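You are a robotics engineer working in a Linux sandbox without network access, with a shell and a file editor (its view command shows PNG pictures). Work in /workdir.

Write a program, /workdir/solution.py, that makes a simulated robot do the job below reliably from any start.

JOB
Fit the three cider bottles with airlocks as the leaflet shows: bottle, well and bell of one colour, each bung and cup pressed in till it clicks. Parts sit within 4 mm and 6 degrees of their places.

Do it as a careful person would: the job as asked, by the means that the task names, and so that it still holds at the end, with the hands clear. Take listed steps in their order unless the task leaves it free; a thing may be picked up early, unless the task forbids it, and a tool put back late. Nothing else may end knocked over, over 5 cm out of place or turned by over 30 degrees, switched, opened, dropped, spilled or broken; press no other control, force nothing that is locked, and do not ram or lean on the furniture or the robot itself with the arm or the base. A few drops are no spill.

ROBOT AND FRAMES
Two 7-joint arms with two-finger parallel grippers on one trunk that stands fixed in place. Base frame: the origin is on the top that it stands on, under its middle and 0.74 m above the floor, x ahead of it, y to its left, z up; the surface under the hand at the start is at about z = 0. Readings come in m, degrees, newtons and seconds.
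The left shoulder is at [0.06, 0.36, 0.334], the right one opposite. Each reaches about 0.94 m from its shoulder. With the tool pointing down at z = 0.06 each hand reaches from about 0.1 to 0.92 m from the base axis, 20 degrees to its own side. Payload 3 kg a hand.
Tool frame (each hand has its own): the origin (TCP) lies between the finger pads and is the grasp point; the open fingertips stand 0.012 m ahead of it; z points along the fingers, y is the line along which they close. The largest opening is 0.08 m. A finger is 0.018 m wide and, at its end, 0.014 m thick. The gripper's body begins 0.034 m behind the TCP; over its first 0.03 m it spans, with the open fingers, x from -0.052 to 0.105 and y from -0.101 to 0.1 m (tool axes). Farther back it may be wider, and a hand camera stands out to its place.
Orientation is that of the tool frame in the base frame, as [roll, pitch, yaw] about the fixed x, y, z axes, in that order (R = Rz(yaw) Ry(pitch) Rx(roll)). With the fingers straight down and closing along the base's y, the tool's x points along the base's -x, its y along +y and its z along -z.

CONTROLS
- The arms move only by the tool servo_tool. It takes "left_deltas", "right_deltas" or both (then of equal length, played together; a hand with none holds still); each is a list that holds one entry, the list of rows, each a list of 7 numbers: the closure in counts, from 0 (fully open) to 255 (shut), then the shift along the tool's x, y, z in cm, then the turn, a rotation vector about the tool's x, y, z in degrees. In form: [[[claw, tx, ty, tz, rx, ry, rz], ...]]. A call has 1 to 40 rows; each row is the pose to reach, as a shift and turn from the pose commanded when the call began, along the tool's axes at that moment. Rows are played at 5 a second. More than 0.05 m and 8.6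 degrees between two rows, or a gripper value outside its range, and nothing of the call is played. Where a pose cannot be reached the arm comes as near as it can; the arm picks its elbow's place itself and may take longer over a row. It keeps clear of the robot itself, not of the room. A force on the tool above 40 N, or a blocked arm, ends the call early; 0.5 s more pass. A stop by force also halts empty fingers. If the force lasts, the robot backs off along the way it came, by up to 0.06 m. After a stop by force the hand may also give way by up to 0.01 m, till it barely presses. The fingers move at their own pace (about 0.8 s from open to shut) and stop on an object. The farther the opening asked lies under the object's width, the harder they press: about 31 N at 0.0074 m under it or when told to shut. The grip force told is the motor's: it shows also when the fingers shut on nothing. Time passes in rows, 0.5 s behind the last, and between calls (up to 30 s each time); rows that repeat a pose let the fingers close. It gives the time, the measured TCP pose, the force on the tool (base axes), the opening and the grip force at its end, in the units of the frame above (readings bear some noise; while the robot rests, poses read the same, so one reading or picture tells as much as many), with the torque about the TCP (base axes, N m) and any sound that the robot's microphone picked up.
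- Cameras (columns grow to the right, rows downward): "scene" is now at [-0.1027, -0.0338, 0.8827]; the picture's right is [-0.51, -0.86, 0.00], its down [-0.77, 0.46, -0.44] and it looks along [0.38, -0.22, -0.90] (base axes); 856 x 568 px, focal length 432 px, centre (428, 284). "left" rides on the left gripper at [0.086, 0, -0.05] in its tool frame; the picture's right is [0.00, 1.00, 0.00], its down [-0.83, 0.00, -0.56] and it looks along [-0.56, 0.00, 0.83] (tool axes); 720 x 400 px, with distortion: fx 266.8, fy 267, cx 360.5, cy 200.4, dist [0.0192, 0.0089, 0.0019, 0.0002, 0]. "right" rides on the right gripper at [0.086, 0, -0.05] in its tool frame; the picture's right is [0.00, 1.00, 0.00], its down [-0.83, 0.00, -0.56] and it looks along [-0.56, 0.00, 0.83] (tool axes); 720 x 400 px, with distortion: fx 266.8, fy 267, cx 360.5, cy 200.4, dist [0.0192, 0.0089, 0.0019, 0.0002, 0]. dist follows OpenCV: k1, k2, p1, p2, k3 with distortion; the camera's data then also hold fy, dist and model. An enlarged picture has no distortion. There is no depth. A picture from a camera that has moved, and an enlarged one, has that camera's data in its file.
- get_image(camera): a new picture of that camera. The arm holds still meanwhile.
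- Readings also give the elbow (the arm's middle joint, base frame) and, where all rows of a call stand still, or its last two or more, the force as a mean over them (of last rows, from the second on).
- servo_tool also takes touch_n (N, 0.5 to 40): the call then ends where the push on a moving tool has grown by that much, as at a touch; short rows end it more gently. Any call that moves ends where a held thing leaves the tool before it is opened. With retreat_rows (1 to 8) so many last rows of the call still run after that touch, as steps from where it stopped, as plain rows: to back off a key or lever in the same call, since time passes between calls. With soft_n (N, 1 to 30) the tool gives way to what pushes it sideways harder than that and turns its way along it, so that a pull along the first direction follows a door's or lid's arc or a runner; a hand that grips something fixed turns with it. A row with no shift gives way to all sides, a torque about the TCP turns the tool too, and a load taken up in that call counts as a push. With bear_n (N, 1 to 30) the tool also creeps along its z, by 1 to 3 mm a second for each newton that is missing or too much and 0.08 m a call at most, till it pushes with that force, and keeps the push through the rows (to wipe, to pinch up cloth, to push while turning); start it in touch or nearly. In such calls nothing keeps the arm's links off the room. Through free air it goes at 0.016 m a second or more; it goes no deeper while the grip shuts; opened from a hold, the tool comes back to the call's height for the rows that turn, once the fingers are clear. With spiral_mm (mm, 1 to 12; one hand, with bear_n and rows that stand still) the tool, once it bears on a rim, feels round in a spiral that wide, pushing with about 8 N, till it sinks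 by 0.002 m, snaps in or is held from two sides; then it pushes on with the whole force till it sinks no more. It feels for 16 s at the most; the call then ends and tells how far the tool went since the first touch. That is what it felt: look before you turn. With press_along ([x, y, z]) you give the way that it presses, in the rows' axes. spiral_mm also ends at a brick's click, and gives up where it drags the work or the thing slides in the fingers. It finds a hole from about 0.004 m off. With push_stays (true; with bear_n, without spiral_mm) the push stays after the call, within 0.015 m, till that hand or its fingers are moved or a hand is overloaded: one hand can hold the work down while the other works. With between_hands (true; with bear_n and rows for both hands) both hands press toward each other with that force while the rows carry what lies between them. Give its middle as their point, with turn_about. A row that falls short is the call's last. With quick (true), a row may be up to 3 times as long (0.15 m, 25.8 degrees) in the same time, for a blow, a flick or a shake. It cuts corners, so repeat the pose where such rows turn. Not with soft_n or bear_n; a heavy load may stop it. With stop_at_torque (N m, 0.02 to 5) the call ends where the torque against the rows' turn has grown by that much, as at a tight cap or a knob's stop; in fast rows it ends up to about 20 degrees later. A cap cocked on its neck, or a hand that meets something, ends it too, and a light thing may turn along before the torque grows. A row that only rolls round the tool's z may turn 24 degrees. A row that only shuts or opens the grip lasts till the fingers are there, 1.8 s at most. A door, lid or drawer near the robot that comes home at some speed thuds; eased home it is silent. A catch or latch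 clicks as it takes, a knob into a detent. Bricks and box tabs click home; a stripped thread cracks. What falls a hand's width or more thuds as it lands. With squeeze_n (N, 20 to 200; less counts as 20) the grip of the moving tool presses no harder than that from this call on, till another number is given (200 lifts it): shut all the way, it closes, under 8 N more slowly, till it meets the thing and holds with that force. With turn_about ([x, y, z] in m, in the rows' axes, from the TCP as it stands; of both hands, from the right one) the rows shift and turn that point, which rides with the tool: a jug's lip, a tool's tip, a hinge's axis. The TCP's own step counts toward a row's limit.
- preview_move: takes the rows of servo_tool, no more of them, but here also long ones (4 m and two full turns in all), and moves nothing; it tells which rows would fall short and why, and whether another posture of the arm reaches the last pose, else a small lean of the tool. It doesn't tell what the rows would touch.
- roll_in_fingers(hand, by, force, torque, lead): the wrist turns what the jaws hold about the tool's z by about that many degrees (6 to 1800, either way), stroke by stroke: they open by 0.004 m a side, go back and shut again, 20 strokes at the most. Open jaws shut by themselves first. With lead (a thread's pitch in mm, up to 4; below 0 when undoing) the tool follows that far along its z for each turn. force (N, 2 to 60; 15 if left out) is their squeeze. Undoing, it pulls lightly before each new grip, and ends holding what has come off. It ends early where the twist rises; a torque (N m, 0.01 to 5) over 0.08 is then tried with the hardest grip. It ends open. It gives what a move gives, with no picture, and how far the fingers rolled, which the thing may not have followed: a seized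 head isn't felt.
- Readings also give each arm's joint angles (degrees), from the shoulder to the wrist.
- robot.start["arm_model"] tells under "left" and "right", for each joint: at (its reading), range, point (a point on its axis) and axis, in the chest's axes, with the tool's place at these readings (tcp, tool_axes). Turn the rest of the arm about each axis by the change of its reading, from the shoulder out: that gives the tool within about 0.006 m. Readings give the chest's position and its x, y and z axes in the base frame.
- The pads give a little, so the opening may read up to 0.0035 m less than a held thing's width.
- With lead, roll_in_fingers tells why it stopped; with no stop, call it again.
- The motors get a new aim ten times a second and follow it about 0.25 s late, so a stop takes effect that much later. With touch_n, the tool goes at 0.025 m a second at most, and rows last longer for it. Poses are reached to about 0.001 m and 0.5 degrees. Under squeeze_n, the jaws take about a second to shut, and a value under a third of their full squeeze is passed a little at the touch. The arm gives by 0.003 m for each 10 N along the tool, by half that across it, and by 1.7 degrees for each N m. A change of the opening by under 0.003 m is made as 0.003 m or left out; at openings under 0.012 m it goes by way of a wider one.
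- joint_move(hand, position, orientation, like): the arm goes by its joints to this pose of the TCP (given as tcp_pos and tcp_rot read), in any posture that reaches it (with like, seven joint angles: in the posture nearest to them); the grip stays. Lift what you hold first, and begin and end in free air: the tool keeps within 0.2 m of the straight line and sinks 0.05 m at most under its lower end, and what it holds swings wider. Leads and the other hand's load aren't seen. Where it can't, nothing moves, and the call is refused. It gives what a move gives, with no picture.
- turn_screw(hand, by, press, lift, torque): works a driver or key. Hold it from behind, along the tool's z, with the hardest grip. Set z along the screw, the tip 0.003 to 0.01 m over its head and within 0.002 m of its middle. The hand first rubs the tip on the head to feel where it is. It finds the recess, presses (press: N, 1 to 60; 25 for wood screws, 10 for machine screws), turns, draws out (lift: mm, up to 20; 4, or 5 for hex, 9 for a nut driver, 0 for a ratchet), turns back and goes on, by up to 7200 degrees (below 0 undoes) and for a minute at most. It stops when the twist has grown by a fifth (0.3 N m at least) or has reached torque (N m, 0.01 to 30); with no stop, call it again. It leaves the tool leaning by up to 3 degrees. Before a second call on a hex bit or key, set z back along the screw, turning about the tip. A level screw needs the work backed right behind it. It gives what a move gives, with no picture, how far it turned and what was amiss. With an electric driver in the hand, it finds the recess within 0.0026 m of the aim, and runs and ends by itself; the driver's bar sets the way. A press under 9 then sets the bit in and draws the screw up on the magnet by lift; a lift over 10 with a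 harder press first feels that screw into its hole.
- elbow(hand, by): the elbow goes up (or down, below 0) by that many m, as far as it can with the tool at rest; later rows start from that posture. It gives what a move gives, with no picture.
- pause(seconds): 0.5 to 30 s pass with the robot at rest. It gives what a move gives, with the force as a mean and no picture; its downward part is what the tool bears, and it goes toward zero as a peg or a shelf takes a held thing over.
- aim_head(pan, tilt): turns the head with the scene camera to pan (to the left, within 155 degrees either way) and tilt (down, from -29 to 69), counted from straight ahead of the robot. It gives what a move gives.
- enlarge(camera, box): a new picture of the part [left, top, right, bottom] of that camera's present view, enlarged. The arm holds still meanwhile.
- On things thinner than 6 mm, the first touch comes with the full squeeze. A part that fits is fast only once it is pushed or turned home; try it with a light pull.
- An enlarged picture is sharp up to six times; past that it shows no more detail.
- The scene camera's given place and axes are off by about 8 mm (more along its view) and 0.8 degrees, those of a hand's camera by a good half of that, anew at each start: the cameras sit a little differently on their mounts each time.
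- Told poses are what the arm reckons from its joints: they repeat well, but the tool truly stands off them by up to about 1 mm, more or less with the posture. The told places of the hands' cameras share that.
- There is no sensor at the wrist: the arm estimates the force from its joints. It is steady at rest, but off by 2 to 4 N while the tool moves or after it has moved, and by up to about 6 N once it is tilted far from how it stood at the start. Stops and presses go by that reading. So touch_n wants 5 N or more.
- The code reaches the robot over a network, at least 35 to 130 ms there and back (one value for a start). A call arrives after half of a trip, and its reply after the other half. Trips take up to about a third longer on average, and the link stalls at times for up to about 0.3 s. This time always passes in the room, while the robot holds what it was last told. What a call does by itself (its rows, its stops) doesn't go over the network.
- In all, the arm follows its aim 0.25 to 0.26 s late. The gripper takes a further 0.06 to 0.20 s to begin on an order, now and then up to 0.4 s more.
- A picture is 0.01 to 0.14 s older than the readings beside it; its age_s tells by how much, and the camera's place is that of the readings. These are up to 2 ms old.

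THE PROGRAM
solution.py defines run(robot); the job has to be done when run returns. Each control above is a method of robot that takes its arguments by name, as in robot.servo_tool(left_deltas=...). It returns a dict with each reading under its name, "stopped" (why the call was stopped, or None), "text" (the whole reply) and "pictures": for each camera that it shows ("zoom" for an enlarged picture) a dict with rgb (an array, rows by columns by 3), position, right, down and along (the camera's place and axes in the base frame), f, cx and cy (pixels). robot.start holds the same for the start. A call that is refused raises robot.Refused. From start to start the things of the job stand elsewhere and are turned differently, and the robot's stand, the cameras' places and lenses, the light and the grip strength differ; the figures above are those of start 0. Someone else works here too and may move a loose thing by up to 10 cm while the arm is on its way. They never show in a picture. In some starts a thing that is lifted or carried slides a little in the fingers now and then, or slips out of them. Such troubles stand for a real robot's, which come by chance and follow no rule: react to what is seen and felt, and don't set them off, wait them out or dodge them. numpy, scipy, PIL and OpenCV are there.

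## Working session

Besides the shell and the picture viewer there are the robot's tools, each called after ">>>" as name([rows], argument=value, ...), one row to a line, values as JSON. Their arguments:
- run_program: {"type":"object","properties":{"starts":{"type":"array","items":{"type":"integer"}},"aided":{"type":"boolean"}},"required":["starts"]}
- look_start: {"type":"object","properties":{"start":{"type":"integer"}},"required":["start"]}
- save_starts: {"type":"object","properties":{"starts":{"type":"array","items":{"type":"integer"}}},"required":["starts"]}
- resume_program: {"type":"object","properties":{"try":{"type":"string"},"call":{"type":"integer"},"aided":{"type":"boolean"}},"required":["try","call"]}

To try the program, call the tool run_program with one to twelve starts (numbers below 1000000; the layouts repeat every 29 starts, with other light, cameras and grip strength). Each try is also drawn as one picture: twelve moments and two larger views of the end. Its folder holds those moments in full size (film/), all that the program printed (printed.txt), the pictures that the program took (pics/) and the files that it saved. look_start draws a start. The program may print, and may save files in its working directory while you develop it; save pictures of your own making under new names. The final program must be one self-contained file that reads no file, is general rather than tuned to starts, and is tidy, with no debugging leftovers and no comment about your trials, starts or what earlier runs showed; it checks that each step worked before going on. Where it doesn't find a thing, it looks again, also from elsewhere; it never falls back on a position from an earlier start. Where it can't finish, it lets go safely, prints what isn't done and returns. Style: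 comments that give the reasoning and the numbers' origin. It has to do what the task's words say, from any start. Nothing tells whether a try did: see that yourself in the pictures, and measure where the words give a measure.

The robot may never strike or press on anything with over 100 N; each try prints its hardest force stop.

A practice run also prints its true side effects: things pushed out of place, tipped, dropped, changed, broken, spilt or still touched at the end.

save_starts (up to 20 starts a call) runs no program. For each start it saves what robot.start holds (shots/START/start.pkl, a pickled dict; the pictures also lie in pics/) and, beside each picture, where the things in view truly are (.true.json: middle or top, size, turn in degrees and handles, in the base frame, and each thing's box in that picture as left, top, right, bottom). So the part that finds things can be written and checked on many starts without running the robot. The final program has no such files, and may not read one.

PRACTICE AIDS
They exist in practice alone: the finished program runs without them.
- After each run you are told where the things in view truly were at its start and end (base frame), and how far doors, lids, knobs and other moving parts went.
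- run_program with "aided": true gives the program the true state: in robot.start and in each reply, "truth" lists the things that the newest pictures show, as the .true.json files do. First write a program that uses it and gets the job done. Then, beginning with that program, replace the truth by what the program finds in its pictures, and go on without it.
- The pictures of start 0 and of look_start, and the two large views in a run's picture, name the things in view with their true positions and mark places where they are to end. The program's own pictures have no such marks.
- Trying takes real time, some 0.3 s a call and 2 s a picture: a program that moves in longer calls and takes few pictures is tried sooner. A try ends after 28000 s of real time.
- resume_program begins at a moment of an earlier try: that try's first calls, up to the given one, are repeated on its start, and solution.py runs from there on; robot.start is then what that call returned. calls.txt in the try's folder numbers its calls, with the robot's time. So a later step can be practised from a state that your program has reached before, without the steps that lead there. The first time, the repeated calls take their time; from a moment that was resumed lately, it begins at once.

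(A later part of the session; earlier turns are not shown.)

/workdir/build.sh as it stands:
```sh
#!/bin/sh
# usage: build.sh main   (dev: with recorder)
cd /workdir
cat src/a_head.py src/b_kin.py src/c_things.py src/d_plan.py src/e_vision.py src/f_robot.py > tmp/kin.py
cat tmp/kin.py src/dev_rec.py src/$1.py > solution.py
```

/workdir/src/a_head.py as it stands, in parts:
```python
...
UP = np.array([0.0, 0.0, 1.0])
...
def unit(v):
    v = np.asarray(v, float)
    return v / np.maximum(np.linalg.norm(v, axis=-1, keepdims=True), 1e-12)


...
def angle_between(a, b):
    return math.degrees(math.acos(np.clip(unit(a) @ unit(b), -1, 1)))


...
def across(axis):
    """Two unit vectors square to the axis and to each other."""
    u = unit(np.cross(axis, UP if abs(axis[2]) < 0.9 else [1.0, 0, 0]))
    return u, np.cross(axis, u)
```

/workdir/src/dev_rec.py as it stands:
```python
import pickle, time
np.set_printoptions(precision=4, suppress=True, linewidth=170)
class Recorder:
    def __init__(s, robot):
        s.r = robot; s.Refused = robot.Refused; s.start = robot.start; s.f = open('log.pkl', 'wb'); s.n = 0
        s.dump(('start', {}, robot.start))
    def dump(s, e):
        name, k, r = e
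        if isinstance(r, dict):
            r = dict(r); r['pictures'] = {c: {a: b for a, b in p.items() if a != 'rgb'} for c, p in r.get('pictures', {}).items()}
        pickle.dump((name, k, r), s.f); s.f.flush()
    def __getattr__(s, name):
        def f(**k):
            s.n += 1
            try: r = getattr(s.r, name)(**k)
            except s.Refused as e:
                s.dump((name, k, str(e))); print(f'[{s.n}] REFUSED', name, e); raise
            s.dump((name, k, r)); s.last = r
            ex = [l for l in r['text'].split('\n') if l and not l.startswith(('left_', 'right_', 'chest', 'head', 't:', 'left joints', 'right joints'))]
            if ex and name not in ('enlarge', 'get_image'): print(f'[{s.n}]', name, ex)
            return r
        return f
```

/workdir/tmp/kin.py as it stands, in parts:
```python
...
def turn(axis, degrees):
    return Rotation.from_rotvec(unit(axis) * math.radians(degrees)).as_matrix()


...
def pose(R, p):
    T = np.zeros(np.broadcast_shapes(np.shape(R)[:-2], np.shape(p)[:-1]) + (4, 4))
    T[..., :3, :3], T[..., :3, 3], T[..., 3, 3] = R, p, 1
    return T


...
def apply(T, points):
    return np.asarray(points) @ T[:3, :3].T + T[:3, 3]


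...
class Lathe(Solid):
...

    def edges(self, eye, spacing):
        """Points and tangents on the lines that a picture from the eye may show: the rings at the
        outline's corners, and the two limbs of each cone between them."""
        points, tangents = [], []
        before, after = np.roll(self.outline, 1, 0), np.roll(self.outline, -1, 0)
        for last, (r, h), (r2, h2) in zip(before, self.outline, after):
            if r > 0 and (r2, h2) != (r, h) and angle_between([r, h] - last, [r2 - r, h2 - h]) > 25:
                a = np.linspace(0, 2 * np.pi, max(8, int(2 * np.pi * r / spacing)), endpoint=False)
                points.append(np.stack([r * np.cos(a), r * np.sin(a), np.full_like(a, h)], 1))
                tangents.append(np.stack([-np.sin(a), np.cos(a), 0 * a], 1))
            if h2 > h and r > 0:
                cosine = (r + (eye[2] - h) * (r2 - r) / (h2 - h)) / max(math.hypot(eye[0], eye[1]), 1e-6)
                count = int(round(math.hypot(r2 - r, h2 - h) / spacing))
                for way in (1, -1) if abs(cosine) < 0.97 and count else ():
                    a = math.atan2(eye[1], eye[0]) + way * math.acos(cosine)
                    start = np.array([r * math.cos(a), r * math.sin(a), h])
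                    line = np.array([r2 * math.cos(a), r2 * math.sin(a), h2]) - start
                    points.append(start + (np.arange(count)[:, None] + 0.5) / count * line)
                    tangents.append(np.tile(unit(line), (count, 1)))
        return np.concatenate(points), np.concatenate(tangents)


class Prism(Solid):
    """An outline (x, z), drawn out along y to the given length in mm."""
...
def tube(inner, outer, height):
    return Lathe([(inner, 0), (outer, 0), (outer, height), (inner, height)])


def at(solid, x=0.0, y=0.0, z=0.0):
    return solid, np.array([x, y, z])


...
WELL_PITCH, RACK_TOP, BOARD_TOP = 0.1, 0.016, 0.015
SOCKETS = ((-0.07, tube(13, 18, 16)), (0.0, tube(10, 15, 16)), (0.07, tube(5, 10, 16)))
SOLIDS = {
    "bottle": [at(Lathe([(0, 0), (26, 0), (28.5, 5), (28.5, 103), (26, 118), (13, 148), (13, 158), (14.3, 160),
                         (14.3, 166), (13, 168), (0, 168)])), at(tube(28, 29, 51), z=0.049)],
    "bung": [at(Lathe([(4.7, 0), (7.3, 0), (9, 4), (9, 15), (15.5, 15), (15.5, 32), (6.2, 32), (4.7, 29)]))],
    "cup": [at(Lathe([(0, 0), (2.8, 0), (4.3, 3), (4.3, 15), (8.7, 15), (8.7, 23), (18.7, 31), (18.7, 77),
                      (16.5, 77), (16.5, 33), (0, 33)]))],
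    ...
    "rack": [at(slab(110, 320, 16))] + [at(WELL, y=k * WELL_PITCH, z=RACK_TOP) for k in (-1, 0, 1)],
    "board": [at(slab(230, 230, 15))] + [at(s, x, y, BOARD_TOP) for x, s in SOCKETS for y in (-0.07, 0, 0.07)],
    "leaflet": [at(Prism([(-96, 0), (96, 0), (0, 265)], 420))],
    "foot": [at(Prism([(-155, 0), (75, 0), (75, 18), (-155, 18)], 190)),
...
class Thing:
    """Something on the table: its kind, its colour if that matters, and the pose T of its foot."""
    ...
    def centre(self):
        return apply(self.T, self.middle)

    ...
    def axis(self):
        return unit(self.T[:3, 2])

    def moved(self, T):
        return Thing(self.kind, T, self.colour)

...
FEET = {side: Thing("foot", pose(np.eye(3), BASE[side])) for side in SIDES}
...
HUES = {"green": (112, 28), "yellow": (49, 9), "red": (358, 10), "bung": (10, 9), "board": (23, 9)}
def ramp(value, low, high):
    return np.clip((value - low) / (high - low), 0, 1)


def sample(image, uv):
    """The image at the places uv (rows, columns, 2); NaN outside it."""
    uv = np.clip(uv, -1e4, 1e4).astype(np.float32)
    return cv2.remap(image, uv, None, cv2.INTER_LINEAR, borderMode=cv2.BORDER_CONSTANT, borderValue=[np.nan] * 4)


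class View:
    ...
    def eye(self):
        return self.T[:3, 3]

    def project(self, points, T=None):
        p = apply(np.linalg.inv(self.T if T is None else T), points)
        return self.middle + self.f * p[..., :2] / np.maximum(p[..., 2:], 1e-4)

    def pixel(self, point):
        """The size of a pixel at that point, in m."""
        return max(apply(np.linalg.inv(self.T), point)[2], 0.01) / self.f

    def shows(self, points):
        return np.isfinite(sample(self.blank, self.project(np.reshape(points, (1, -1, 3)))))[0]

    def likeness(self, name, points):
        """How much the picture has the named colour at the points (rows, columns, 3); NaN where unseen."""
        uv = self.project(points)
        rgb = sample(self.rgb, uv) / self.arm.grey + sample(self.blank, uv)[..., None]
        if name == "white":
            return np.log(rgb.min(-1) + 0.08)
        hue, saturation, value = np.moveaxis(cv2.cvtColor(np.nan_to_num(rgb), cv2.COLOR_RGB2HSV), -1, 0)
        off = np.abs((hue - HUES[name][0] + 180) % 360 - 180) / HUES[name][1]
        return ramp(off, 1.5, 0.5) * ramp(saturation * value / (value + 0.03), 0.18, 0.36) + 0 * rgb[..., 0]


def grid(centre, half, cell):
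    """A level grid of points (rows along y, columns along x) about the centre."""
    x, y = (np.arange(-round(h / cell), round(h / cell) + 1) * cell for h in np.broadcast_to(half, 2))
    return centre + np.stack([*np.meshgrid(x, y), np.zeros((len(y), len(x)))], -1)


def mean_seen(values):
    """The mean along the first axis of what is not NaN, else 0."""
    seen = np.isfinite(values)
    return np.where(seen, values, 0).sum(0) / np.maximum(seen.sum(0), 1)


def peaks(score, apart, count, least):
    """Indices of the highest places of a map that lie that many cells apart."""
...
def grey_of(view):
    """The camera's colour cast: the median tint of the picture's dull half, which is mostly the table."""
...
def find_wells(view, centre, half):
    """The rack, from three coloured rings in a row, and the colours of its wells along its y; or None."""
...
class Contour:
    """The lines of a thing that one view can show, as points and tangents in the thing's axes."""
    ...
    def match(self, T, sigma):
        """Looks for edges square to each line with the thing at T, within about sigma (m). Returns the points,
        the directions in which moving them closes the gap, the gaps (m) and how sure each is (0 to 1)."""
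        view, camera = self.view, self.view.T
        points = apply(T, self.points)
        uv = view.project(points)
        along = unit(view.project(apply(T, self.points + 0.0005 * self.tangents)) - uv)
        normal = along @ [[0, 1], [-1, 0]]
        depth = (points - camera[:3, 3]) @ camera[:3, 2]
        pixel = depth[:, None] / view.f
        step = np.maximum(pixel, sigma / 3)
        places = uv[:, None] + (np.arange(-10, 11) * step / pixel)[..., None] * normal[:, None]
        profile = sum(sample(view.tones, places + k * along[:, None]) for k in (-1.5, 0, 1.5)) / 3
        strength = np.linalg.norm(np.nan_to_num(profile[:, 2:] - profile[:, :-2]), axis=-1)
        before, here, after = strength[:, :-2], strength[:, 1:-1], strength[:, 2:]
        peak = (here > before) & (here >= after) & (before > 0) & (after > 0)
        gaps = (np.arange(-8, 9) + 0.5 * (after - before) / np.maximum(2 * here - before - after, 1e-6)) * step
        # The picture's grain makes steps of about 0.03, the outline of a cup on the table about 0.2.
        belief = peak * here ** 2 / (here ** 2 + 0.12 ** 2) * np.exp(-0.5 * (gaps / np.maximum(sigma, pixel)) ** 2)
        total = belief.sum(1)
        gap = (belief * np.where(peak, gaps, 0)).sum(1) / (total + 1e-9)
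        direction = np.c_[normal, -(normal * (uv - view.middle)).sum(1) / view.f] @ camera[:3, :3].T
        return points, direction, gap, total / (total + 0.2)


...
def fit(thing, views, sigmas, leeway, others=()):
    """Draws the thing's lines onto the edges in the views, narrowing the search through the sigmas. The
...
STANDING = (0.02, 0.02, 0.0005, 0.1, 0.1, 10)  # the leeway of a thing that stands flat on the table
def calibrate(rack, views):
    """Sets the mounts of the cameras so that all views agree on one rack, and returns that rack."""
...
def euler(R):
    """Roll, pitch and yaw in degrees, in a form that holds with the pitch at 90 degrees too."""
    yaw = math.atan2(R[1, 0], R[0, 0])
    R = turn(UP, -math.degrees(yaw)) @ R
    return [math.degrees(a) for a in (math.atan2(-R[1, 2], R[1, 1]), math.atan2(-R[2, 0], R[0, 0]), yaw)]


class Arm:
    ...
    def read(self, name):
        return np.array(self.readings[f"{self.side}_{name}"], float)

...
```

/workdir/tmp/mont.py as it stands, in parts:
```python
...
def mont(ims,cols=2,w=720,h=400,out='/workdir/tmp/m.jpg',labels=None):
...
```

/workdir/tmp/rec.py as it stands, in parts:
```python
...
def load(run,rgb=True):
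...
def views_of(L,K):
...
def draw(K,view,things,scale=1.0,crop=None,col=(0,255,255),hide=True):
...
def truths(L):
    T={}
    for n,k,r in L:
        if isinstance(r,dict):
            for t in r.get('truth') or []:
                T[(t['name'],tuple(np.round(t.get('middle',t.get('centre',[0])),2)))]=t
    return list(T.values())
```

```bash
cd /workdir; cat >> tmp/rec.py <<'E'
def calibrated(run,K):
    import os,pickle
    L=load('/workdir/runs/'+run); arms,V=views_of(L,K); fn=f'/workdir/tmp/cal_{run}.pkl'
    for a in arms.values(): a.grey=K.grey_of([v for v in V if v.arm is a][0])
    if os.path.exists(fn):
        T,m=pickle.load(open(fn,'rb')); rack=K.Thing('rack',T)
        for s in arms: arms[s].mount=m[s]
    else:
        rack,cols=K.find_wells(V[0],[0.3,0],(0.25,0.6)); rack,used=K.calibrate(rack,V)
        pickle.dump((rack.T,{s:a.mount for s,a in arms.items()}),open(fn,'wb'))
    return L,arms,V,rack
E
cat > tmp/t12.py <<'E'
import sys,time; sys.path.insert(0,'/workdir/tmp')
import kin as K, numpy as np, rec, mont
L,arms,V,rack=rec.calibrated('018_start120',K)
T=[rack]
for t in rec.truths(L):
    if t['name'] in('leaflet','airlock board'):
        print(t); T.append(K.Thing(t['name'].split()[-1],K.pose(K.turn(K.UP,t['yaw']+90),np.array(t['centre'])*[1,1,0])))
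mont.mont([rec.draw(K,V[i],T,1.35) for i in (7,1,9,11,12,14)],2,972,540)
E
python tmp/t12.py
```

```text
{'name': 'leaflet', 'centre': [0.608, -0.071, 0.133], 'size': [0.42, 0.193, 0.265], 'yaw': -83.0, 'tilt': 0, 'foot_top_z': [0.0, 0.265]}
{'name': 'airlock board', 'centre': [0.344, -0.441, 0.016], 'size': [0.23, 0.23, 0.031], 'yaw': -92.0, 'tilt': 0, 'foot_top_z': [0.0, 0.031]}
```

View /workdir/tmp/m.jpg

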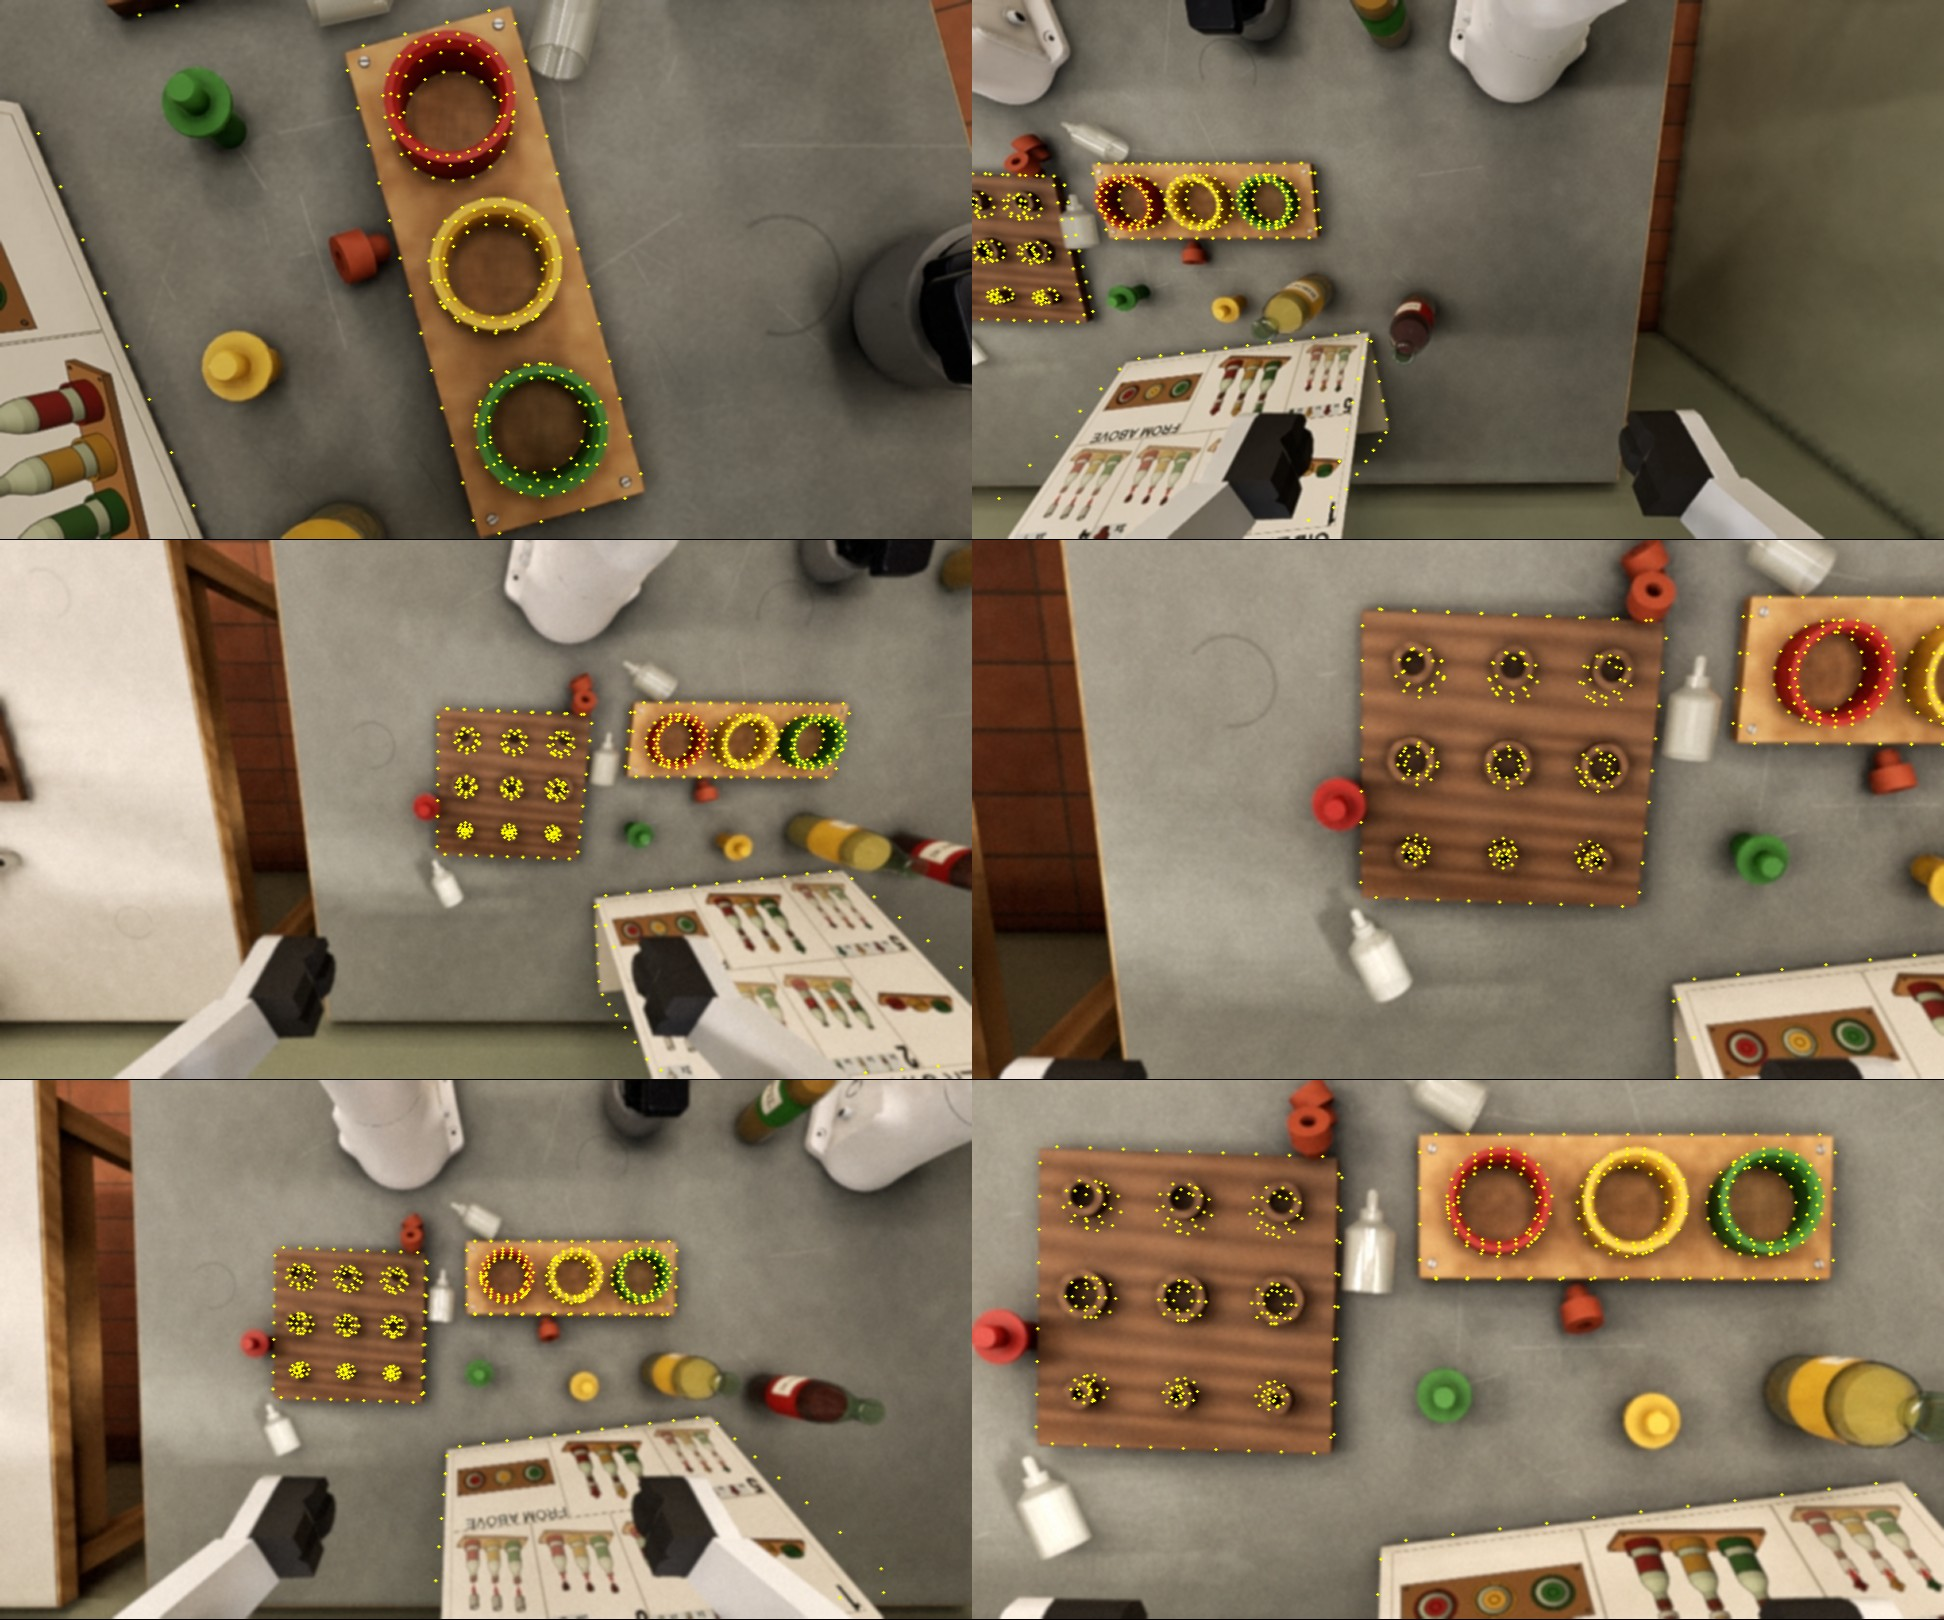

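```bash
cd /workdir; cat > tmp/t13.py <<'E'
import sys,time; sys.path.insert(0,'/workdir/tmp')
import kin as K, numpy as np, rec, mont
np.set_printoptions(precision=2,suppress=True,linewidth=170)
D=[]
for run in ['018_start120','018_start117','018_start126','018_start128']:
    L,arms,V,rack=rec.calibrated(run,K); T={'rack':rack.T}
    for t in rec.truths(L):
        if t['name'] in('leaflet','airlock board'): T[t['name'].split()[-1]]=K.pose(K.turn(K.UP,t['yaw']+90),np.array(t['centre'])*[1,1,0])
    for v in V: v.rgb=None
    D.append((V,T))
def score(kind,solids,sel,sig):
    K.SOLIDS[kind]=solids; s=[]
    for V,T in D:
        t=K.Thing(kind,T[kind])
        for v in V:
            if not sel(v): continue
            c=K.Contour(t,v)
            if len(c.points)>8: s.append(c.match(t.T,sig)[3])
    return np.concatenate(s).mean()
full=lambda v:v.box[2]==720 and v.box[0]==0 and v.f<300
for xa in range(20,100,8): print(xa,[round(score('leaflet',[K.at(K.Prism([(x0,0),(96,0),(xa,265)],420))],full,0.002),3) for x0 in (-96,-92)])
zoom=lambda v:v.f>400
for x in (-0.075,0,0.075):
  best=[]
  for dx in (-.005,0,.005):
   for py in (0.07,0.075):
    for ri in (4.5,5.5,8.5,9.5,10.5,12.5,13.5):
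     for w in (4,5,6,7):
      if (x<0 and not 8<ri<11) or (x==0 and ri<10) or (x>0 and ri>6) or dx: continue
      s=K.tube(ri,ri+w,16); best.append((round(score('board',[K.at(s,x+dx,y,0.015) for y in (-py,0,py)],zoom,0.001),3),dx,py,ri,w))
  print(x,sorted(best)[::-1][:5])
E
time python tmp/t13.py
```

```text
20 [np.float64(0.602), np.float64(0.55)]
28 [np.float64(0.615), np.float64(0.566)]
36 [np.float64(0.647), np.float64(0.591)]
44 [np.float64(0.672), np.float64(0.607)]
52 [np.float64(0.697), np.float64(0.613)]
60 [np.float64(0.692), np.float64(0.597)]
68 [np.float64(0.659), np.float64(0.572)]
76 [np.float64(0.645), np.float64(0.554)]
84 [np.float64(0.62), np.float64(0.533)]
92 [np.float64(0.599), np.float64(0.517)]
-0.075 [(np.float64(0.55), 0, 0.075, 8.5, 4), (np.float64(0.533), 0, 0.075, 10.5, 6), (np.float64(0.533), 0, 0.07, 8.5, 4), (np.float64(0.532), 0, 0.075, 9.5, 7), (np.float64(0.529), 0, 0.075, 9.5, 6)]
0 [(np.float64(0.576), 0, 0.075, 10.5, 4), (np.float64(0.572), 0, 0.075, 10.5, 5), (np.float64(0.55), 0, 0.075, 10.5, 6), (np.float64(0.546), 0, 0.07, 10.5, 5), (np.float64(0.545), 0, 0.07, 12.5, 4)]
0.075 [(np.float64(0.523), 0, 0.075, 5.5, 7), (np.float64(0.51), 0, 0.075, 5.5, 6), (np.float64(0.506), 0, 0.075, 4.5, 7), (np.float64(0.489), 0, 0.075, 5.5, 5), (np.float64(0.486), 0, 0.075, 4.5, 6)]
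real	0m12.413s
user	0m13.470s
sys	0m0.603s
```

```bash
cd /workdir; cat > tmp/t14.py <<'E'
import sys,time; sys.path.insert(0,'/workdir/tmp')
import kin as K, numpy as np, rec, mont,cv2
ims=[]
for run in ['018_start120','018_start117','018_start126','018_start128','018_start143','018_start140']:
    L,arms,V,rack=rec.calibrated(run,K)
    t=[t for t in rec.truths(L) if t['name']=='airlock board'][0]; T=K.pose(K.turn(K.UP,t['yaw']+90),np.array(t['centre'])*[1,1,0])
    P=K.apply(T,K.grid(np.array([0,0,0.031]),0.125,0.0005))
    ims+=[K.sample(v.rgb+v.blank[...,None],v.project(P)) for v in V if v.f>400]
im=(K.mean_seen(np.array(ims))*255*1.5).clip(0,255).astype(np.uint8)[:,:,::-1]
im=cv2.resize(im,None,fx=2,fy=2,interpolation=cv2.INTER_CUBIC)
for x,rs in((-75,(9.5,16.5)),(0,(12.5,19.5)),(75,(5,12))):
    for r in rs: cv2.circle(im,(int(501+x*4),501),int(r*4),(0,255,255),1)
cv2.imwrite('tmp/m.jpg',im[130:630])
E
python tmp/t14.py
```

```text
(no output)
```

View /workdir/tmp/m.jpg

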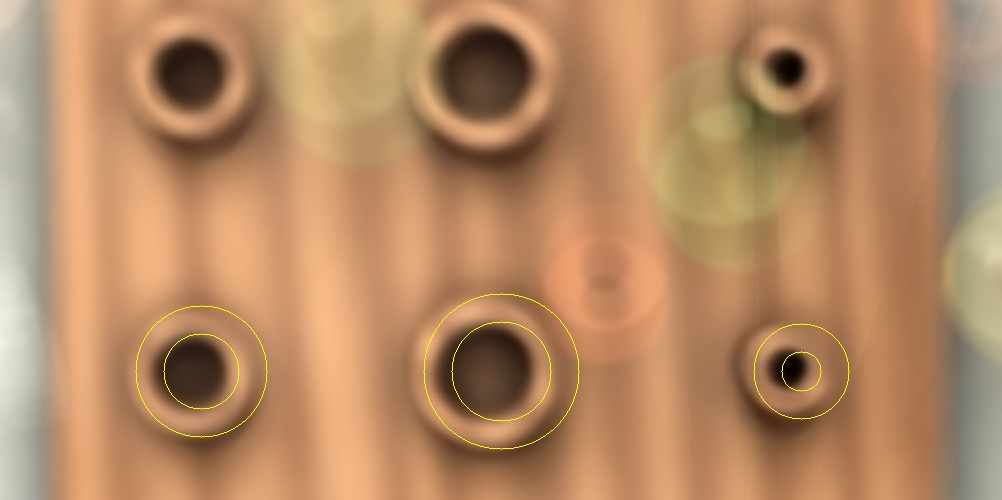

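```bash
cd /workdir; python - <<'E'
s=open('src/c_things.py').read()
s=s.replace("SOCKETS = ((-0.07, tube(13, 18, 16)), (0.0, tube(10, 15, 16)), (0.07, tube(5, 10, 16)))","SOCKETS = ((-0.076, tube(9.5, 16, 16)), (-0.001, tube(12.5, 19, 16)), (0.074, tube(5, 12, 16)))")
s=s.replace("for y in (-0.07, 0, 0.07)]","for y in (-0.075, 0, 0.075)]").replace("(96, 0), (0, 265)]","(96, 0), (55, 265)]")
s=s.replace('''    def edges(self, eye, spacing):
        """Points and tangents on the lines that a picture''','''    def skin(self, spacing):
        """Points all over its surface."""
        rings = []
        for a, b in zip(self.outline, np.roll(self.outline, -1, 0)):
            for r, h in np.linspace(a, b, 1 + int(np.linalg.norm(b - a) / spacing), endpoint=False):
                angles = np.linspace(0, 2 * np.pi, 1 + int(2 * np.pi * r / spacing), endpoint=False)
                rings.append(np.stack([r * np.cos(angles), r * np.sin(angles), np.full_like(angles, h)], 1))
        return np.concatenate(rings)

    def edges(self, eye, spacing):
        """Points and tangents on the lines that a picture''',1)
open('src/c_things.py','w').write(s)
s=open('src/a_head.py').read()
s=s.replace('''    u = unit(np.cross(axis, UP if abs(axis[2]) < 0.9 else [1.0, 0, 0]))
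    return u, np.cross(axis, u)
''','''    u = unit(np.cross(axis, UP if abs(axis[2]) < 0.9 else [1.0, 0, 0]))
    return u, np.cross(axis, u)


def pointing(axis):
    """A rotation that takes z to the axis."""
    return np.stack([*across(axis), axis], 1)
''')
open('src/a_head.py','w').write(s)
s=open('src/e_vision.py').read()
a=s.index("    def likeness"); b=s.index("def grid")
s=s[:a]+'''    def likeness(self, name, points, hiders=()):
        """How much the picture has the named colour at the points (rows, columns, 3). It is NaN where they
        are unseen or lie within the outline of one of the hiders."""
        uv, blank = self.project(points), self.blank.copy()
        for thing in hiders:
            corners = apply(thing.T, thing.edges(self.eye, 0.02)[0])
            corners = self.project(corners[(corners - self.eye) @ self.T[:3, 2] > 0.02])
            if len(corners) > 2:
                hull = cv2.convexHull(np.rint(np.clip(corners, -2e4, 2e4)).astype(np.int32))
                cv2.fillConvexPoly(blank, hull, math.nan)
                cv2.polylines(blank, [hull], True, math.nan, 1 + int(min(0.008 / self.pixel(thing.centre), 20)))
        rgb = sample(self.rgb, uv) / self.arm.grey + sample(blank, uv)[..., None]
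        if name == "white":
            return np.log(rgb.min(-1) + 0.08)
        hue, saturation, value = np.moveaxis(cv2.cvtColor(np.nan_to_num(rgb), cv2.COLOR_RGB2HSV), -1, 0)
        off = np.abs((hue - HUES[name][0] + 180) % 360 - 180) / HUES[name][1]
        return ramp(off, 1.5, 0.5) * ramp(saturation * value / (value + 0.03), 0.18, 0.36) + 0 * rgb[..., 0]


'''+s[b:]
s=s.replace('''        profile = sum(sample(view.tones, places + k * along[:, None]) for k in (-1.5, 0, 1.5)) / 3
        strength = np.linalg.norm(np.nan_to_num(profile[:, 2:] - profile[:, :-2]), axis=-1)
        before, here, after = strength[:, :-2], strength[:, 1:-1], strength[:, 2:]
        peak = (here > before) & (here >= after) & (before > 0) & (after > 0)
        gaps = (np.arange(-8, 9) + 0.5 * (after - before) / np.maximum(2 * here - before - after, 1e-6)) * step
''','''        a, b, c = (sample(view.tones, places + k * (step / pixel * along)[:, None]) for k in (-1, 0, 1))
        profile = (a + b + c) / 3
        strength = np.linalg.norm(np.nan_to_num(profile[:, 2:] - profile[:, :-2]), axis=-1)
        before, here, after = strength[:, :-2], strength[:, 1:-1], strength[:, 2:]
        peak = (here > before) & (here >= after) & (before > 0) & (after > 0)
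        gaps = (np.arange(-8, 9) + 0.5 * (after - before) / np.maximum(2 * here - before - after, 1e-6)) * step
        # An edge that crosses the line, rather than running along it, does not count.
        here = np.maximum(here - np.linalg.norm(np.nan_to_num(a - c)[:, 2:-2], axis=-1), 0)
''')
open('src/e_vision.py','w').write(s)
open('src/e_search.py','w').write('''
# ---------------------------------------------------------------- finding things
def find_flat(kind, views, name, inside, outside, centre, half, yaws):
    """The leaflet or the board: tries a grid of places and turns for the one at which the pictures have
    the named colour at its points inside and not at those just outside, then fits the best few."""
    places, scores = grid(centre, half, 0.012), []
    probes = np.array([inside, outside])
    for yaw in yaws:
        points = places.reshape(-1, 1, 3) + probes.reshape(-1, 3) @ turn(UP, yaw).T
        seen = np.array([view.likeness(name, points) for view in views]).reshape(len(views), -1, 2, len(inside))
        contrast = np.clip(seen[:, :, 0] - seen[:, :, 1], -0.5, 0.5)
        scores.append(mean_seen(contrast).mean(-1).reshape(places.shape[:2]))
    found = []
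    for spot in peaks(np.max(scores, 0), 4, 3, 0.05):
        yaw = yaws[np.argmax(np.array(scores)[(slice(None), *spot)])]
        found.append(fit(Thing(kind, pose(turn(UP, yaw), places[spot])), views, (0.01, 0.005, 0.0025, 0.0012), STANDING))
    return max(found, key=lambda f: f[1], default=(None, 0.0))


def find_leaflet(views, rack):
    """By the white margin of its face, along the foot and up both sides."""
    (foot, _, top), half = SOLIDS["leaflet"][0][0].outline, SOLIDS["leaflet"][0][0].half
    inside = [(foot[0] + 0.008, y, 0.012) for y in np.linspace(-0.19, 0.19, 12)]
    outside = [(foot[0] - 0.014, y, 0) for _, y, _ in inside]
    for way, (x, z) in itertools.product((1, -1), np.linspace(foot, top, 8)[1:-1]):
        inside.append((x, way * (half - 0.012), z))
        outside.append((x, way * (half + 0.014), z))
    return find_flat("leaflet", views, "white", inside, outside, [0.58, rack.centre[1], 0], (0.16, 0.5),
                     np.arange(-40, 41, 5))


def find_board(views, rack):
    """By the colour of its wood along its rim. It is square, so its sockets tell which way round it lies."""
    inside, outside = (np.concatenate([np.array([(x, y, BOARD_TOP) for y in np.linspace(-0.09, 0.09, 6)]) @ turn(UP, a).T
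                                       for a in range(0, 360, 90)]) for x in (0.103, 0.128))
    board, support = find_flat("board", views, "board", inside, outside, [0.33, rack.centre[1], 0], (0.2, 0.58),
                               np.arange(-42, 43, 6))
    if board is None:
        return None, 0.0
    return max((fit(board.moved(board.T @ pose(turn(UP, a), np.zeros(3))), views, (0.0012,), STANDING)
                for a in range(0, 360, 90)), key=lambda f: f[1])


def disc(radius):
    return cv2.getStructuringElement(cv2.MORPH_ELLIPSE, (2 * round(radius) + 1,) * 2)


CELL = 0.002  # of the grids on which colours are compared with shapes


def paint(view, name, points, hiders):
    """View.likeness on a grid. The cups are of clear plastic: they count by how much whiter they are than
    the ground beside them, which is what is left once all narrower than 50 mm is rubbed out."""
    values = view.likeness(name, points, hiders)
    if name == "white":
        ground = cv2.erode(np.nan_to_num(cv2.medianBlur(values, 3), nan=9), disc(0.025 / CELL))
        values = ramp(values - cv2.dilate(np.where(ground < 9, ground, -9), disc(0.025 / CELL)), 0.06, 0.25)
    return values


def paint_of(kind, colour):
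    return colour or {"bung": "bung", "cup": "white"}[kind]


def spots(kind, colour, views, centre, half, hiders, count):
    """Places at which the views agree on a blob of the part's colour, at one of the heights it may have."""
    heights = {"bottle": (0.075,), "bell": (0.02, 0.038, 0.054)}.get(kind, (0.02, 0.036))
    scores = []
    for z in heights:
        points = grid([*centre[:2], z], half, CELL)
        seen = np.array([paint(view, paint_of(kind, colour), points, hiders) for view in views])
        blob = np.exp(mean_seen(np.log(seen + 0.1))) * np.isfinite(seen).any(0) - 0.1
        scores.append(cv2.GaussianBlur(blob, (0, 0), 0.008 / CELL) - 0.7 * cv2.GaussianBlur(blob, (0, 0), 0.03 / CELL))
    return [np.r_[points[spot][:2], heights[np.argmax([score[spot] for score in scores])]]
            for spot in peaks(np.max(scores, 0), 0.024 / CELL, count, 0.06)]


def ring_of(tilt, count):
    return [turn(UP, 360 * k / count) @ turn([0, 1, 0], tilt) @ UP for k in range(count)]


# Directions that a part's axis may have, some 20 degrees apart.
AXES = np.array([axis for tilt, count in ((0, 1), (30, 9), (50, 14), (68, 18), (90, 18), (110, 18), (130, 14),
                                           (155, 7), (180, 1)) for axis in ring_of(tilt, count)])
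TURNS = np.array([pointing(axis) for axis in AXES])
SKINS = {kind: SOLIDS[kind][0][0].skin(0.0022) for kind in ("bottle", "bung", "cup", "bell")}


def guesses(kind, colour, views, spot, hiders):
    """Ways in which a part may lie near the spot, the best first: its silhouette, in every direction and at
    every place close by, is held against its colour in the views."""
    part, size, stray = Thing(kind, np.eye(4), colour), 24, 16
    skins = (SKINS[kind] - part.middle) @ np.swapaxes(TURNS, 1, 2)
    # It lies on the table, on the board or rack, or leans with one end on them.
    centres = np.repeat(grid(spot * [1, 1, 0], 0.016, CELL).reshape(1, 1, -1, 3), len(AXES), 0).repeat(3, 1)
    centres[..., 2] = (np.array([0, 0.008, 0.016]) - skins[..., 2].min(1)[:, None])[..., None]
    total = np.zeros(centres.shape[:3])
    for view in views:
        # All is drawn on a plane through the spot, square to the line of sight.
        R, distance = pointing(unit(spot - view.eye)), np.linalg.norm(spot - view.eye)

        def cells(offsets):
            p = offsets @ R
            return np.rint(p[..., :2] * distance / (distance + p[..., 2:]) / CELL).astype(int)

        seen = paint(view, paint_of(kind, colour), spot + grid(np.zeros(3), (size + stray) * CELL, CELL) @ R.T, hiders)
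        uv = np.clip(cells(skins) + size, 3, 2 * size - 3)
        inside = np.zeros((len(AXES), 2 * size + 1, 2 * size + 1), np.uint8)
        inside[np.arange(len(AXES))[:, None], uv[..., 1], uv[..., 0]] = 1
        inside = cv2.morphologyEx(inside.reshape(-1, 2 * size + 1), cv2.MORPH_CLOSE, disc(1))
        inside, band = (m.reshape(len(AXES), -1).astype(np.float32) for m in (inside, cv2.dilate(inside, disc(3)) - inside))
        kernels = inside / inside.sum(1, keepdims=True) - band / band.sum(1, keepdims=True)
        windows = np.lib.stride_tricks.sliding_window_view(np.nan_to_num(seen, nan=0.35), (2 * size + 1,) * 2)
        scores = (kernels @ windows.reshape(-1, kernels.shape[1]).T).reshape(len(AXES), *windows.shape[:2])
        uv = np.clip(cells(centres - spot) + stray, 0, 2 * stray)
        total += scores[np.arange(len(AXES))[:, None, None], uv[..., 1], uv[..., 0]] / len(views)
    total, centres, out = total.reshape(len(AXES), -1), centres.reshape(len(AXES), -1, 3), []
    for k in np.argsort(-total.max(1)):
        if all(angle_between(AXES[k], other.axis) > 35 for other, _ in out):
            out.append((part.moved(pose(TURNS[k], centres[k, total[k].argmax()] - TURNS[k] @ part.middle)), total[k].max()))
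    return out


def best_views(views, point, radius, count):
    """The sharpest view of the point from each place that the camera has been at."""
    corners = point + radius * np.array([(0, 0, 0), (1, 0, 0), (-1, 0, 0), (0, 1, 0), (0, -1, 0)])
    chosen = []
    for view in sorted(views, key=lambda v: v.pixel(point)):
        if view.shows(corners).sum() >= 4 and all(np.linalg.norm(view.eye - v.eye) > 0.005 for v in chosen):
            chosen.append(view)
    return chosen[:count]
''')
s=open('build.sh').read().replace("src/e_vision.py","src/e_vision.py src/e_search.py"); open('build.sh','w').write(s)
E
./build.sh p9; cat > tmp/t15.py <<'E'
import sys,time,pickle; sys.path.insert(0,'/workdir/tmp')
import kin as K, numpy as np, rec, mont
np.set_printoptions(precision=1,suppress=True,linewidth=170)
for run in rec.RUNS:
    L,arms,V,rack=rec.calibrated(run,K); T={t['name'].split()[-1]:t for t in rec.truths(L)}
    W=[v for v in V if v.f<300 and v.eye[2]>0.5]; out=[]; t0=time.time(); F={}
    for kind,f in(('leaflet',K.find_leaflet),('board',K.find_board)):
        th,s=f(W,rack); t=T[kind]; F[kind]=th.T
        out.append(f"{kind} {s:.2f} {(th.T[:2,3]-t['centre'][:2])*1000} {(K.euler(th.T[:3,:3])[2]-t['yaw']-90+180)%360-180:.1f}")
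    pickle.dump(F,open(f'/workdir/tmp/flat_{run}.pkl','wb'))
    print(run,len(W),'%.1fs'%(time.time()-t0),*out)
E
python tmp/t15.py
```

```text
016_start116 5 4.1s leaflet 0.68 [1.7 0.6] -0.3 board 0.57 [1.2 0.3] -0.2
018_start117 5 3.7s leaflet 0.74 [0.6 1.5] 0.7 board 0.60 [-0.3  1.2] -0.0
017_start118 5 4.0s leaflet 0.73 [1.2 0.6] -0.0 board 0.60 [-0.6  0.1] -0.2
017_start119 5 3.6s leaflet 0.72 [0.4 0.2] -0.3 board 0.57 [-1.1  0.8] 0.1
018_start120 5 3.5s leaflet 0.72 [1.4 1.2] 0.3 board 0.58 [-0.4  0.3] 0.1
016_start121 5 3.9s leaflet 0.69 [0.5 0.6] -0.6 board 0.55 [-1.7  0.5] -0.7
018_start122 5 3.6s leaflet 0.70 [0.4 1.6] 0.2 board 0.57 [-1.1  0.3] -0.5
018_start124 5 3.5s leaflet 0.69 [0.4 0.7] -0.1 board 0.51 [-0.7  0. ] 0.1
018_start126 5 3.2s leaflet 0.73 [-0.6  1.5] 0.6 board 0.56 [-2.2  0.5] -0.4
018_start128 5 3.4s leaflet 0.71 [0.1 0.2] 0.2 board 0.61 [-1.8  1.2] -0.6
018_start132 5 3.2s leaflet 0.73 [-0.1  0.5] -0.2 board 0.59 [-1.7  0.5] -0.5
018_start139 5 3.2s leaflet 0.67 [0.9 0. ] -0.1 board 0.55 [-0.7 -0.2] 0.3
018_start140 5 3.4s leaflet 0.72 [ 0.8 -0.6] 0.4 board 0.57 [-0.7 -0.9] -0.3
018_start142 5 3.3s leaflet 0.73 [0.3 0. ] -0.4 board 0.62 [-1.7  0.1] 0.1
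018_start143 5 3.2s leaflet 0.73 [-0.5 -0.9] -0.1 board 0.59 [-1.8 -0.6] 0.1
018_start144 5 3.1s leaflet 0.73 [-0.1  0.6] 0.3 board 0.61 [-0.7 -0.5] -0.6
```

```bash
cd /workdir; cat >> src/e_search.py <<'E'


def fill(part, views, hiders):
    """How well the part's colour fills its outline in the views: for a bottle, the label's."""
    heights = np.linspace(0.055, 0.095, 6) if part.kind == "bottle" else np.linspace(0.25, 0.85, 6) * part.size[2]
    shares = []
    for view in views:
        R, distance = pointing(unit(part.centre - view.eye)), np.linalg.norm(part.centre - view.eye)
        seen = paint(view, paint_of(part.kind, part.colour), part.centre + grid(np.zeros(3), 0.07, CELL) @ R.T, hiders)
        p = (apply(part.T, np.outer(heights, UP)) - part.centre) @ R
        shares.append(sample(seen, p[None, :, :2] * distance / (distance + p[:, 2:]) / CELL + 35)[0])
    return float(mean_seen(np.ravel(shares)))


def identify(kind, colour, views, spot, hiders, others=()):
    """The part as it most likely lies at the spot, and how well the views bear that out (0 to 1)."""
    views = best_views(views, spot, 0.03, 4)
    if not views:
        return None, 0.0
    if kind == "bottle":
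        part, support = fit(Thing(kind, pose(np.eye(3), spot * [1, 1, 0]), colour), views,
                            (0.008, 0.004, 0.002, 0.001), STANDING, others)
        return part, support * fill(part, views, hiders) ** 0.5
    found = []
    for guess, match in guesses(kind, colour, views, spot, hiders)[:4]:
        if match > 0.15 and (not found or match > found[0][2] - 0.12):
            found.append((*fit(guess, views, (0.002, 0.0012, 0.0007), (0.004, 0.004, 0.004, 12, 12, 12), others), match))
    return max(((part, support * match ** 0.5) for part, support, match in found), key=lambda f: f[1], default=(None, 0.0))
E
./build.sh p9; cat > tmp/t16.py <<'E'
import sys,time,pickle; sys.path.insert(0,'/workdir/tmp')
import kin as K, numpy as np, rec, mont
np.set_printoptions(precision=1,suppress=True,linewidth=170)
for run in rec.RUNS[int(sys.argv[1]):int(sys.argv[2])]:
    L,arms,V,rack=rec.calibrated(run,K); TR=rec.truths(L); F={k:K.Thing(k,T) for k,T in pickle.load(open(f'/workdir/tmp/flat_{run}.pkl','rb')).items()}
    W=[v for v in V if v.f<300 and v.eye[2]>0.5]; t0=time.time(); hiders=[F['leaflet'],*K.FEET.values()]; line=''
    for kind,col in [('bottle',c) for c in K.COLOURS]+[('bell',c) for c in K.COLOURS]+[('bung',None),('cup',None)]:
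        res=[]
        for s in K.spots(kind,col,W,[0.3,rack.centre[1]],(0.32,0.62),hiders,3 if col else 8):
            p,sc=K.identify(kind,col,V,s,hiders)
            if p is not None: res.append((sc,p))
        res.sort(key=lambda r:-r[0]); tr=[t for t in TR if t['name'].endswith(kind) and (not col or t['name'].startswith(col))]
        good=[];bad=[]
        for sc,p in res:
            t=min(tr,key=lambda t:np.linalg.norm(p.centre-t['centre'])); e=np.linalg.norm(p.centre-t['centre'])*1000; tilt=K.angle_between(p.axis,K.UP)
            if e<12:
                if t not in [g[0] for g in good]: good.append((t,f"{sc:.2f}"+(f"(e{e:.0f} t{tilt:.0f}/{t['tilt']})" if e>2.5 or abs(tilt-t['tilt'])>6 else '')))
            else: bad.append(f'{sc:.2f}')
        line+=f" {kind[:3]}{(col or ' ')[0]} "+','.join(g[1] for g in good)+(' MISS' if len(good)<len(tr) else '')+(' x'+bad[0] if bad else '')
        if kind=='bottle' and res: hiders.append(res[0][1])
    print(run[-3:],'%.0fs'%(time.time()-t0),line,flush=True)
E
export OMP_NUM_THREADS=1 OPENBLAS_NUM_THREADS=1; (python tmp/t16.py 0 8 > tmp/o1 2>&1 & python tmp/t16.py 8 16 > tmp/o2 2>&1; wait); cat tmp/o1 tmp/o2
```

```text
116 9s  botg  MISS x0.23 boty 0.63 x0.39 botr  MISS x0.25 belg 0.38 bely 0.56(e3 t0/0) x0.05 belr 0.58(e3 t1/0) x0.16 bun  0.68(e4 t1/0),0.65(e4 t2/0),0.59(e5 t2/0) x0.17 cup  0.34(e4 t90/90),0.31(e3 t107/90) MISS x0.25
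117 9s  botg 0.15(e7 t0/0) x0.24 boty 0.67 x0.35 botr 0.37 x0.14 belg 0.58 x0.36 bely 0.52 x0.06 belr 0.63 x0.07 bun  0.70,0.68(e3 t1/0),0.67 x0.20 cup  0.37,0.34,0.26 x0.25
118 10s  botg 0.20 x0.21 boty 0.63 botr 0.46 x0.26 belg 0.51 x0.10 bely 0.56 belr 0.63 x0.06 bun  0.73,0.69,0.61 x0.07 cup  0.44,0.41,0.30 x0.16
119 10s  botg  MISS x0.20 boty 0.54 x0.30 botr 0.37 x0.22 belg 0.63 x0.15 bely 0.54(e3 t1/0) x0.05 belr 0.62 x0.05 bun  0.70,0.63,0.60 x0.08 cup  0.42(e4 t91/91),0.37(e3 t89/90),0.31 x0.15
120 9s  botg 0.26 x0.22 boty 0.64 botr 0.34 x0.23 belg 0.56 x0.07 bely 0.39(e7 t28/0) x0.05 belr 0.50 bun  0.59,0.54,0.41 x0.11 cup  0.44,0.38,0.34 x0.19
121 9s  botg 0.15 x0.23 boty 0.66 botr 0.33 x0.29 belg 0.62 bely 0.56 x0.06 belr 0.63 x0.07 bun  0.68,0.65,0.56 x0.18 cup  0.43,0.25 MISS x0.27
122 9s  botg 0.17 x0.21 boty 0.65 x0.16 botr  MISS x0.23 belg 0.49(e3 t1/0) x0.13 bely 0.52(e3 t12/0) x0.06 belr 0.52(e4 t80/77) bun  0.67,0.66,0.65 x0.44 cup  0.43,0.26(e3 t90/90) MISS x0.16
124 9s  botg  MISS x0.22 boty 0.65 botr 0.33 x0.23 belg 0.57(e4 t11/0) x0.13 bely 0.54 belr 0.62 bun  0.69,0.65(e4 t7/0),0.62 x0.10 cup  0.41,0.38,0.31 x0.21
126 10s  botg 0.11(e3 t0/0) x0.20 boty 0.64 x0.15 botr 0.53 belg 0.51 bely 0.48 x0.04 belr 0.52(e3 t79/77) x0.07 bun  0.70(e3 t2/0),0.69(e4 t2/0),0.56 x0.10 cup  0.40,0.32(e4 t84/90),0.22 x0.12
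128 10s  botg  MISS x0.22 boty 0.71 botr 0.45 x0.25 belg 0.59 x0.08 bely 0.53(e2 t10/0) belr 0.59 x0.08 bun  0.68,0.67,0.62 x0.16 cup  0.39,0.36,0.26 x0.23
132 10s  botg  MISS x0.21 boty 0.67 x0.31 botr 0.46 x0.19 belg 0.61 x0.13 bely 0.44(e4 t179/180) x0.06 belr 0.54 x0.07 bun  0.69(e3 t2/0),0.69(e4 t2/0),0.68 x0.16 cup  0.51,0.29,0.26 x0.23
139 10s  botg  MISS x0.26 boty 0.63 botr 0.55 belg  MISS x0.08 bely 0.46(e3 t12/0) x0.05 belr 0.54 x0.07 bun  0.64,0.59,0.47(e2 t9/0) x0.09 cup  0.35,0.27,0.22(e3 t91/90) x0.19
140 9s  botg  MISS x0.17 boty 0.65 botr  MISS x0.28 belg 0.57(e3 t1/0) x0.27 bely 0.50(e3 t1/0) x0.05 belr 0.63(e3 t1/0) bun  0.68,0.65(e3 t1/0),0.48(e3 t178/180) x0.22 cup  0.36(e3 t90/90),0.29,0.26(e5 t87/90) x0.20
142 10s  botg  MISS x0.18 boty 0.64 botr 0.38 x0.13 belg 0.61 bely 0.47 x0.06 belr 0.62 bun  0.71,0.60(e4 t88/90),0.52(e5 t18/0) x0.10 cup  0.51,0.37,0.36 x0.31
143 10s  botg  MISS x0.23 boty 0.67 botr 0.35 x0.24 belg 0.55 bely 0.41(e8 t29/0) x0.05 belr 0.63 x0.07 bun  0.72(e3 t2/0),0.70,0.63 x0.08 cup  0.38,0.33 MISS x0.19
144 9s  botg  MISS x0.25 boty 0.61 x0.24 botr 0.28 x0.21 belg 0.62 x0.15 bely 0.52 x0.06 belr 0.63(e3 t1/0) bun  0.72,0.71,0.66 x0.23 cup  0.41,0.36(e0 t82/91),0.35 x0.23
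```

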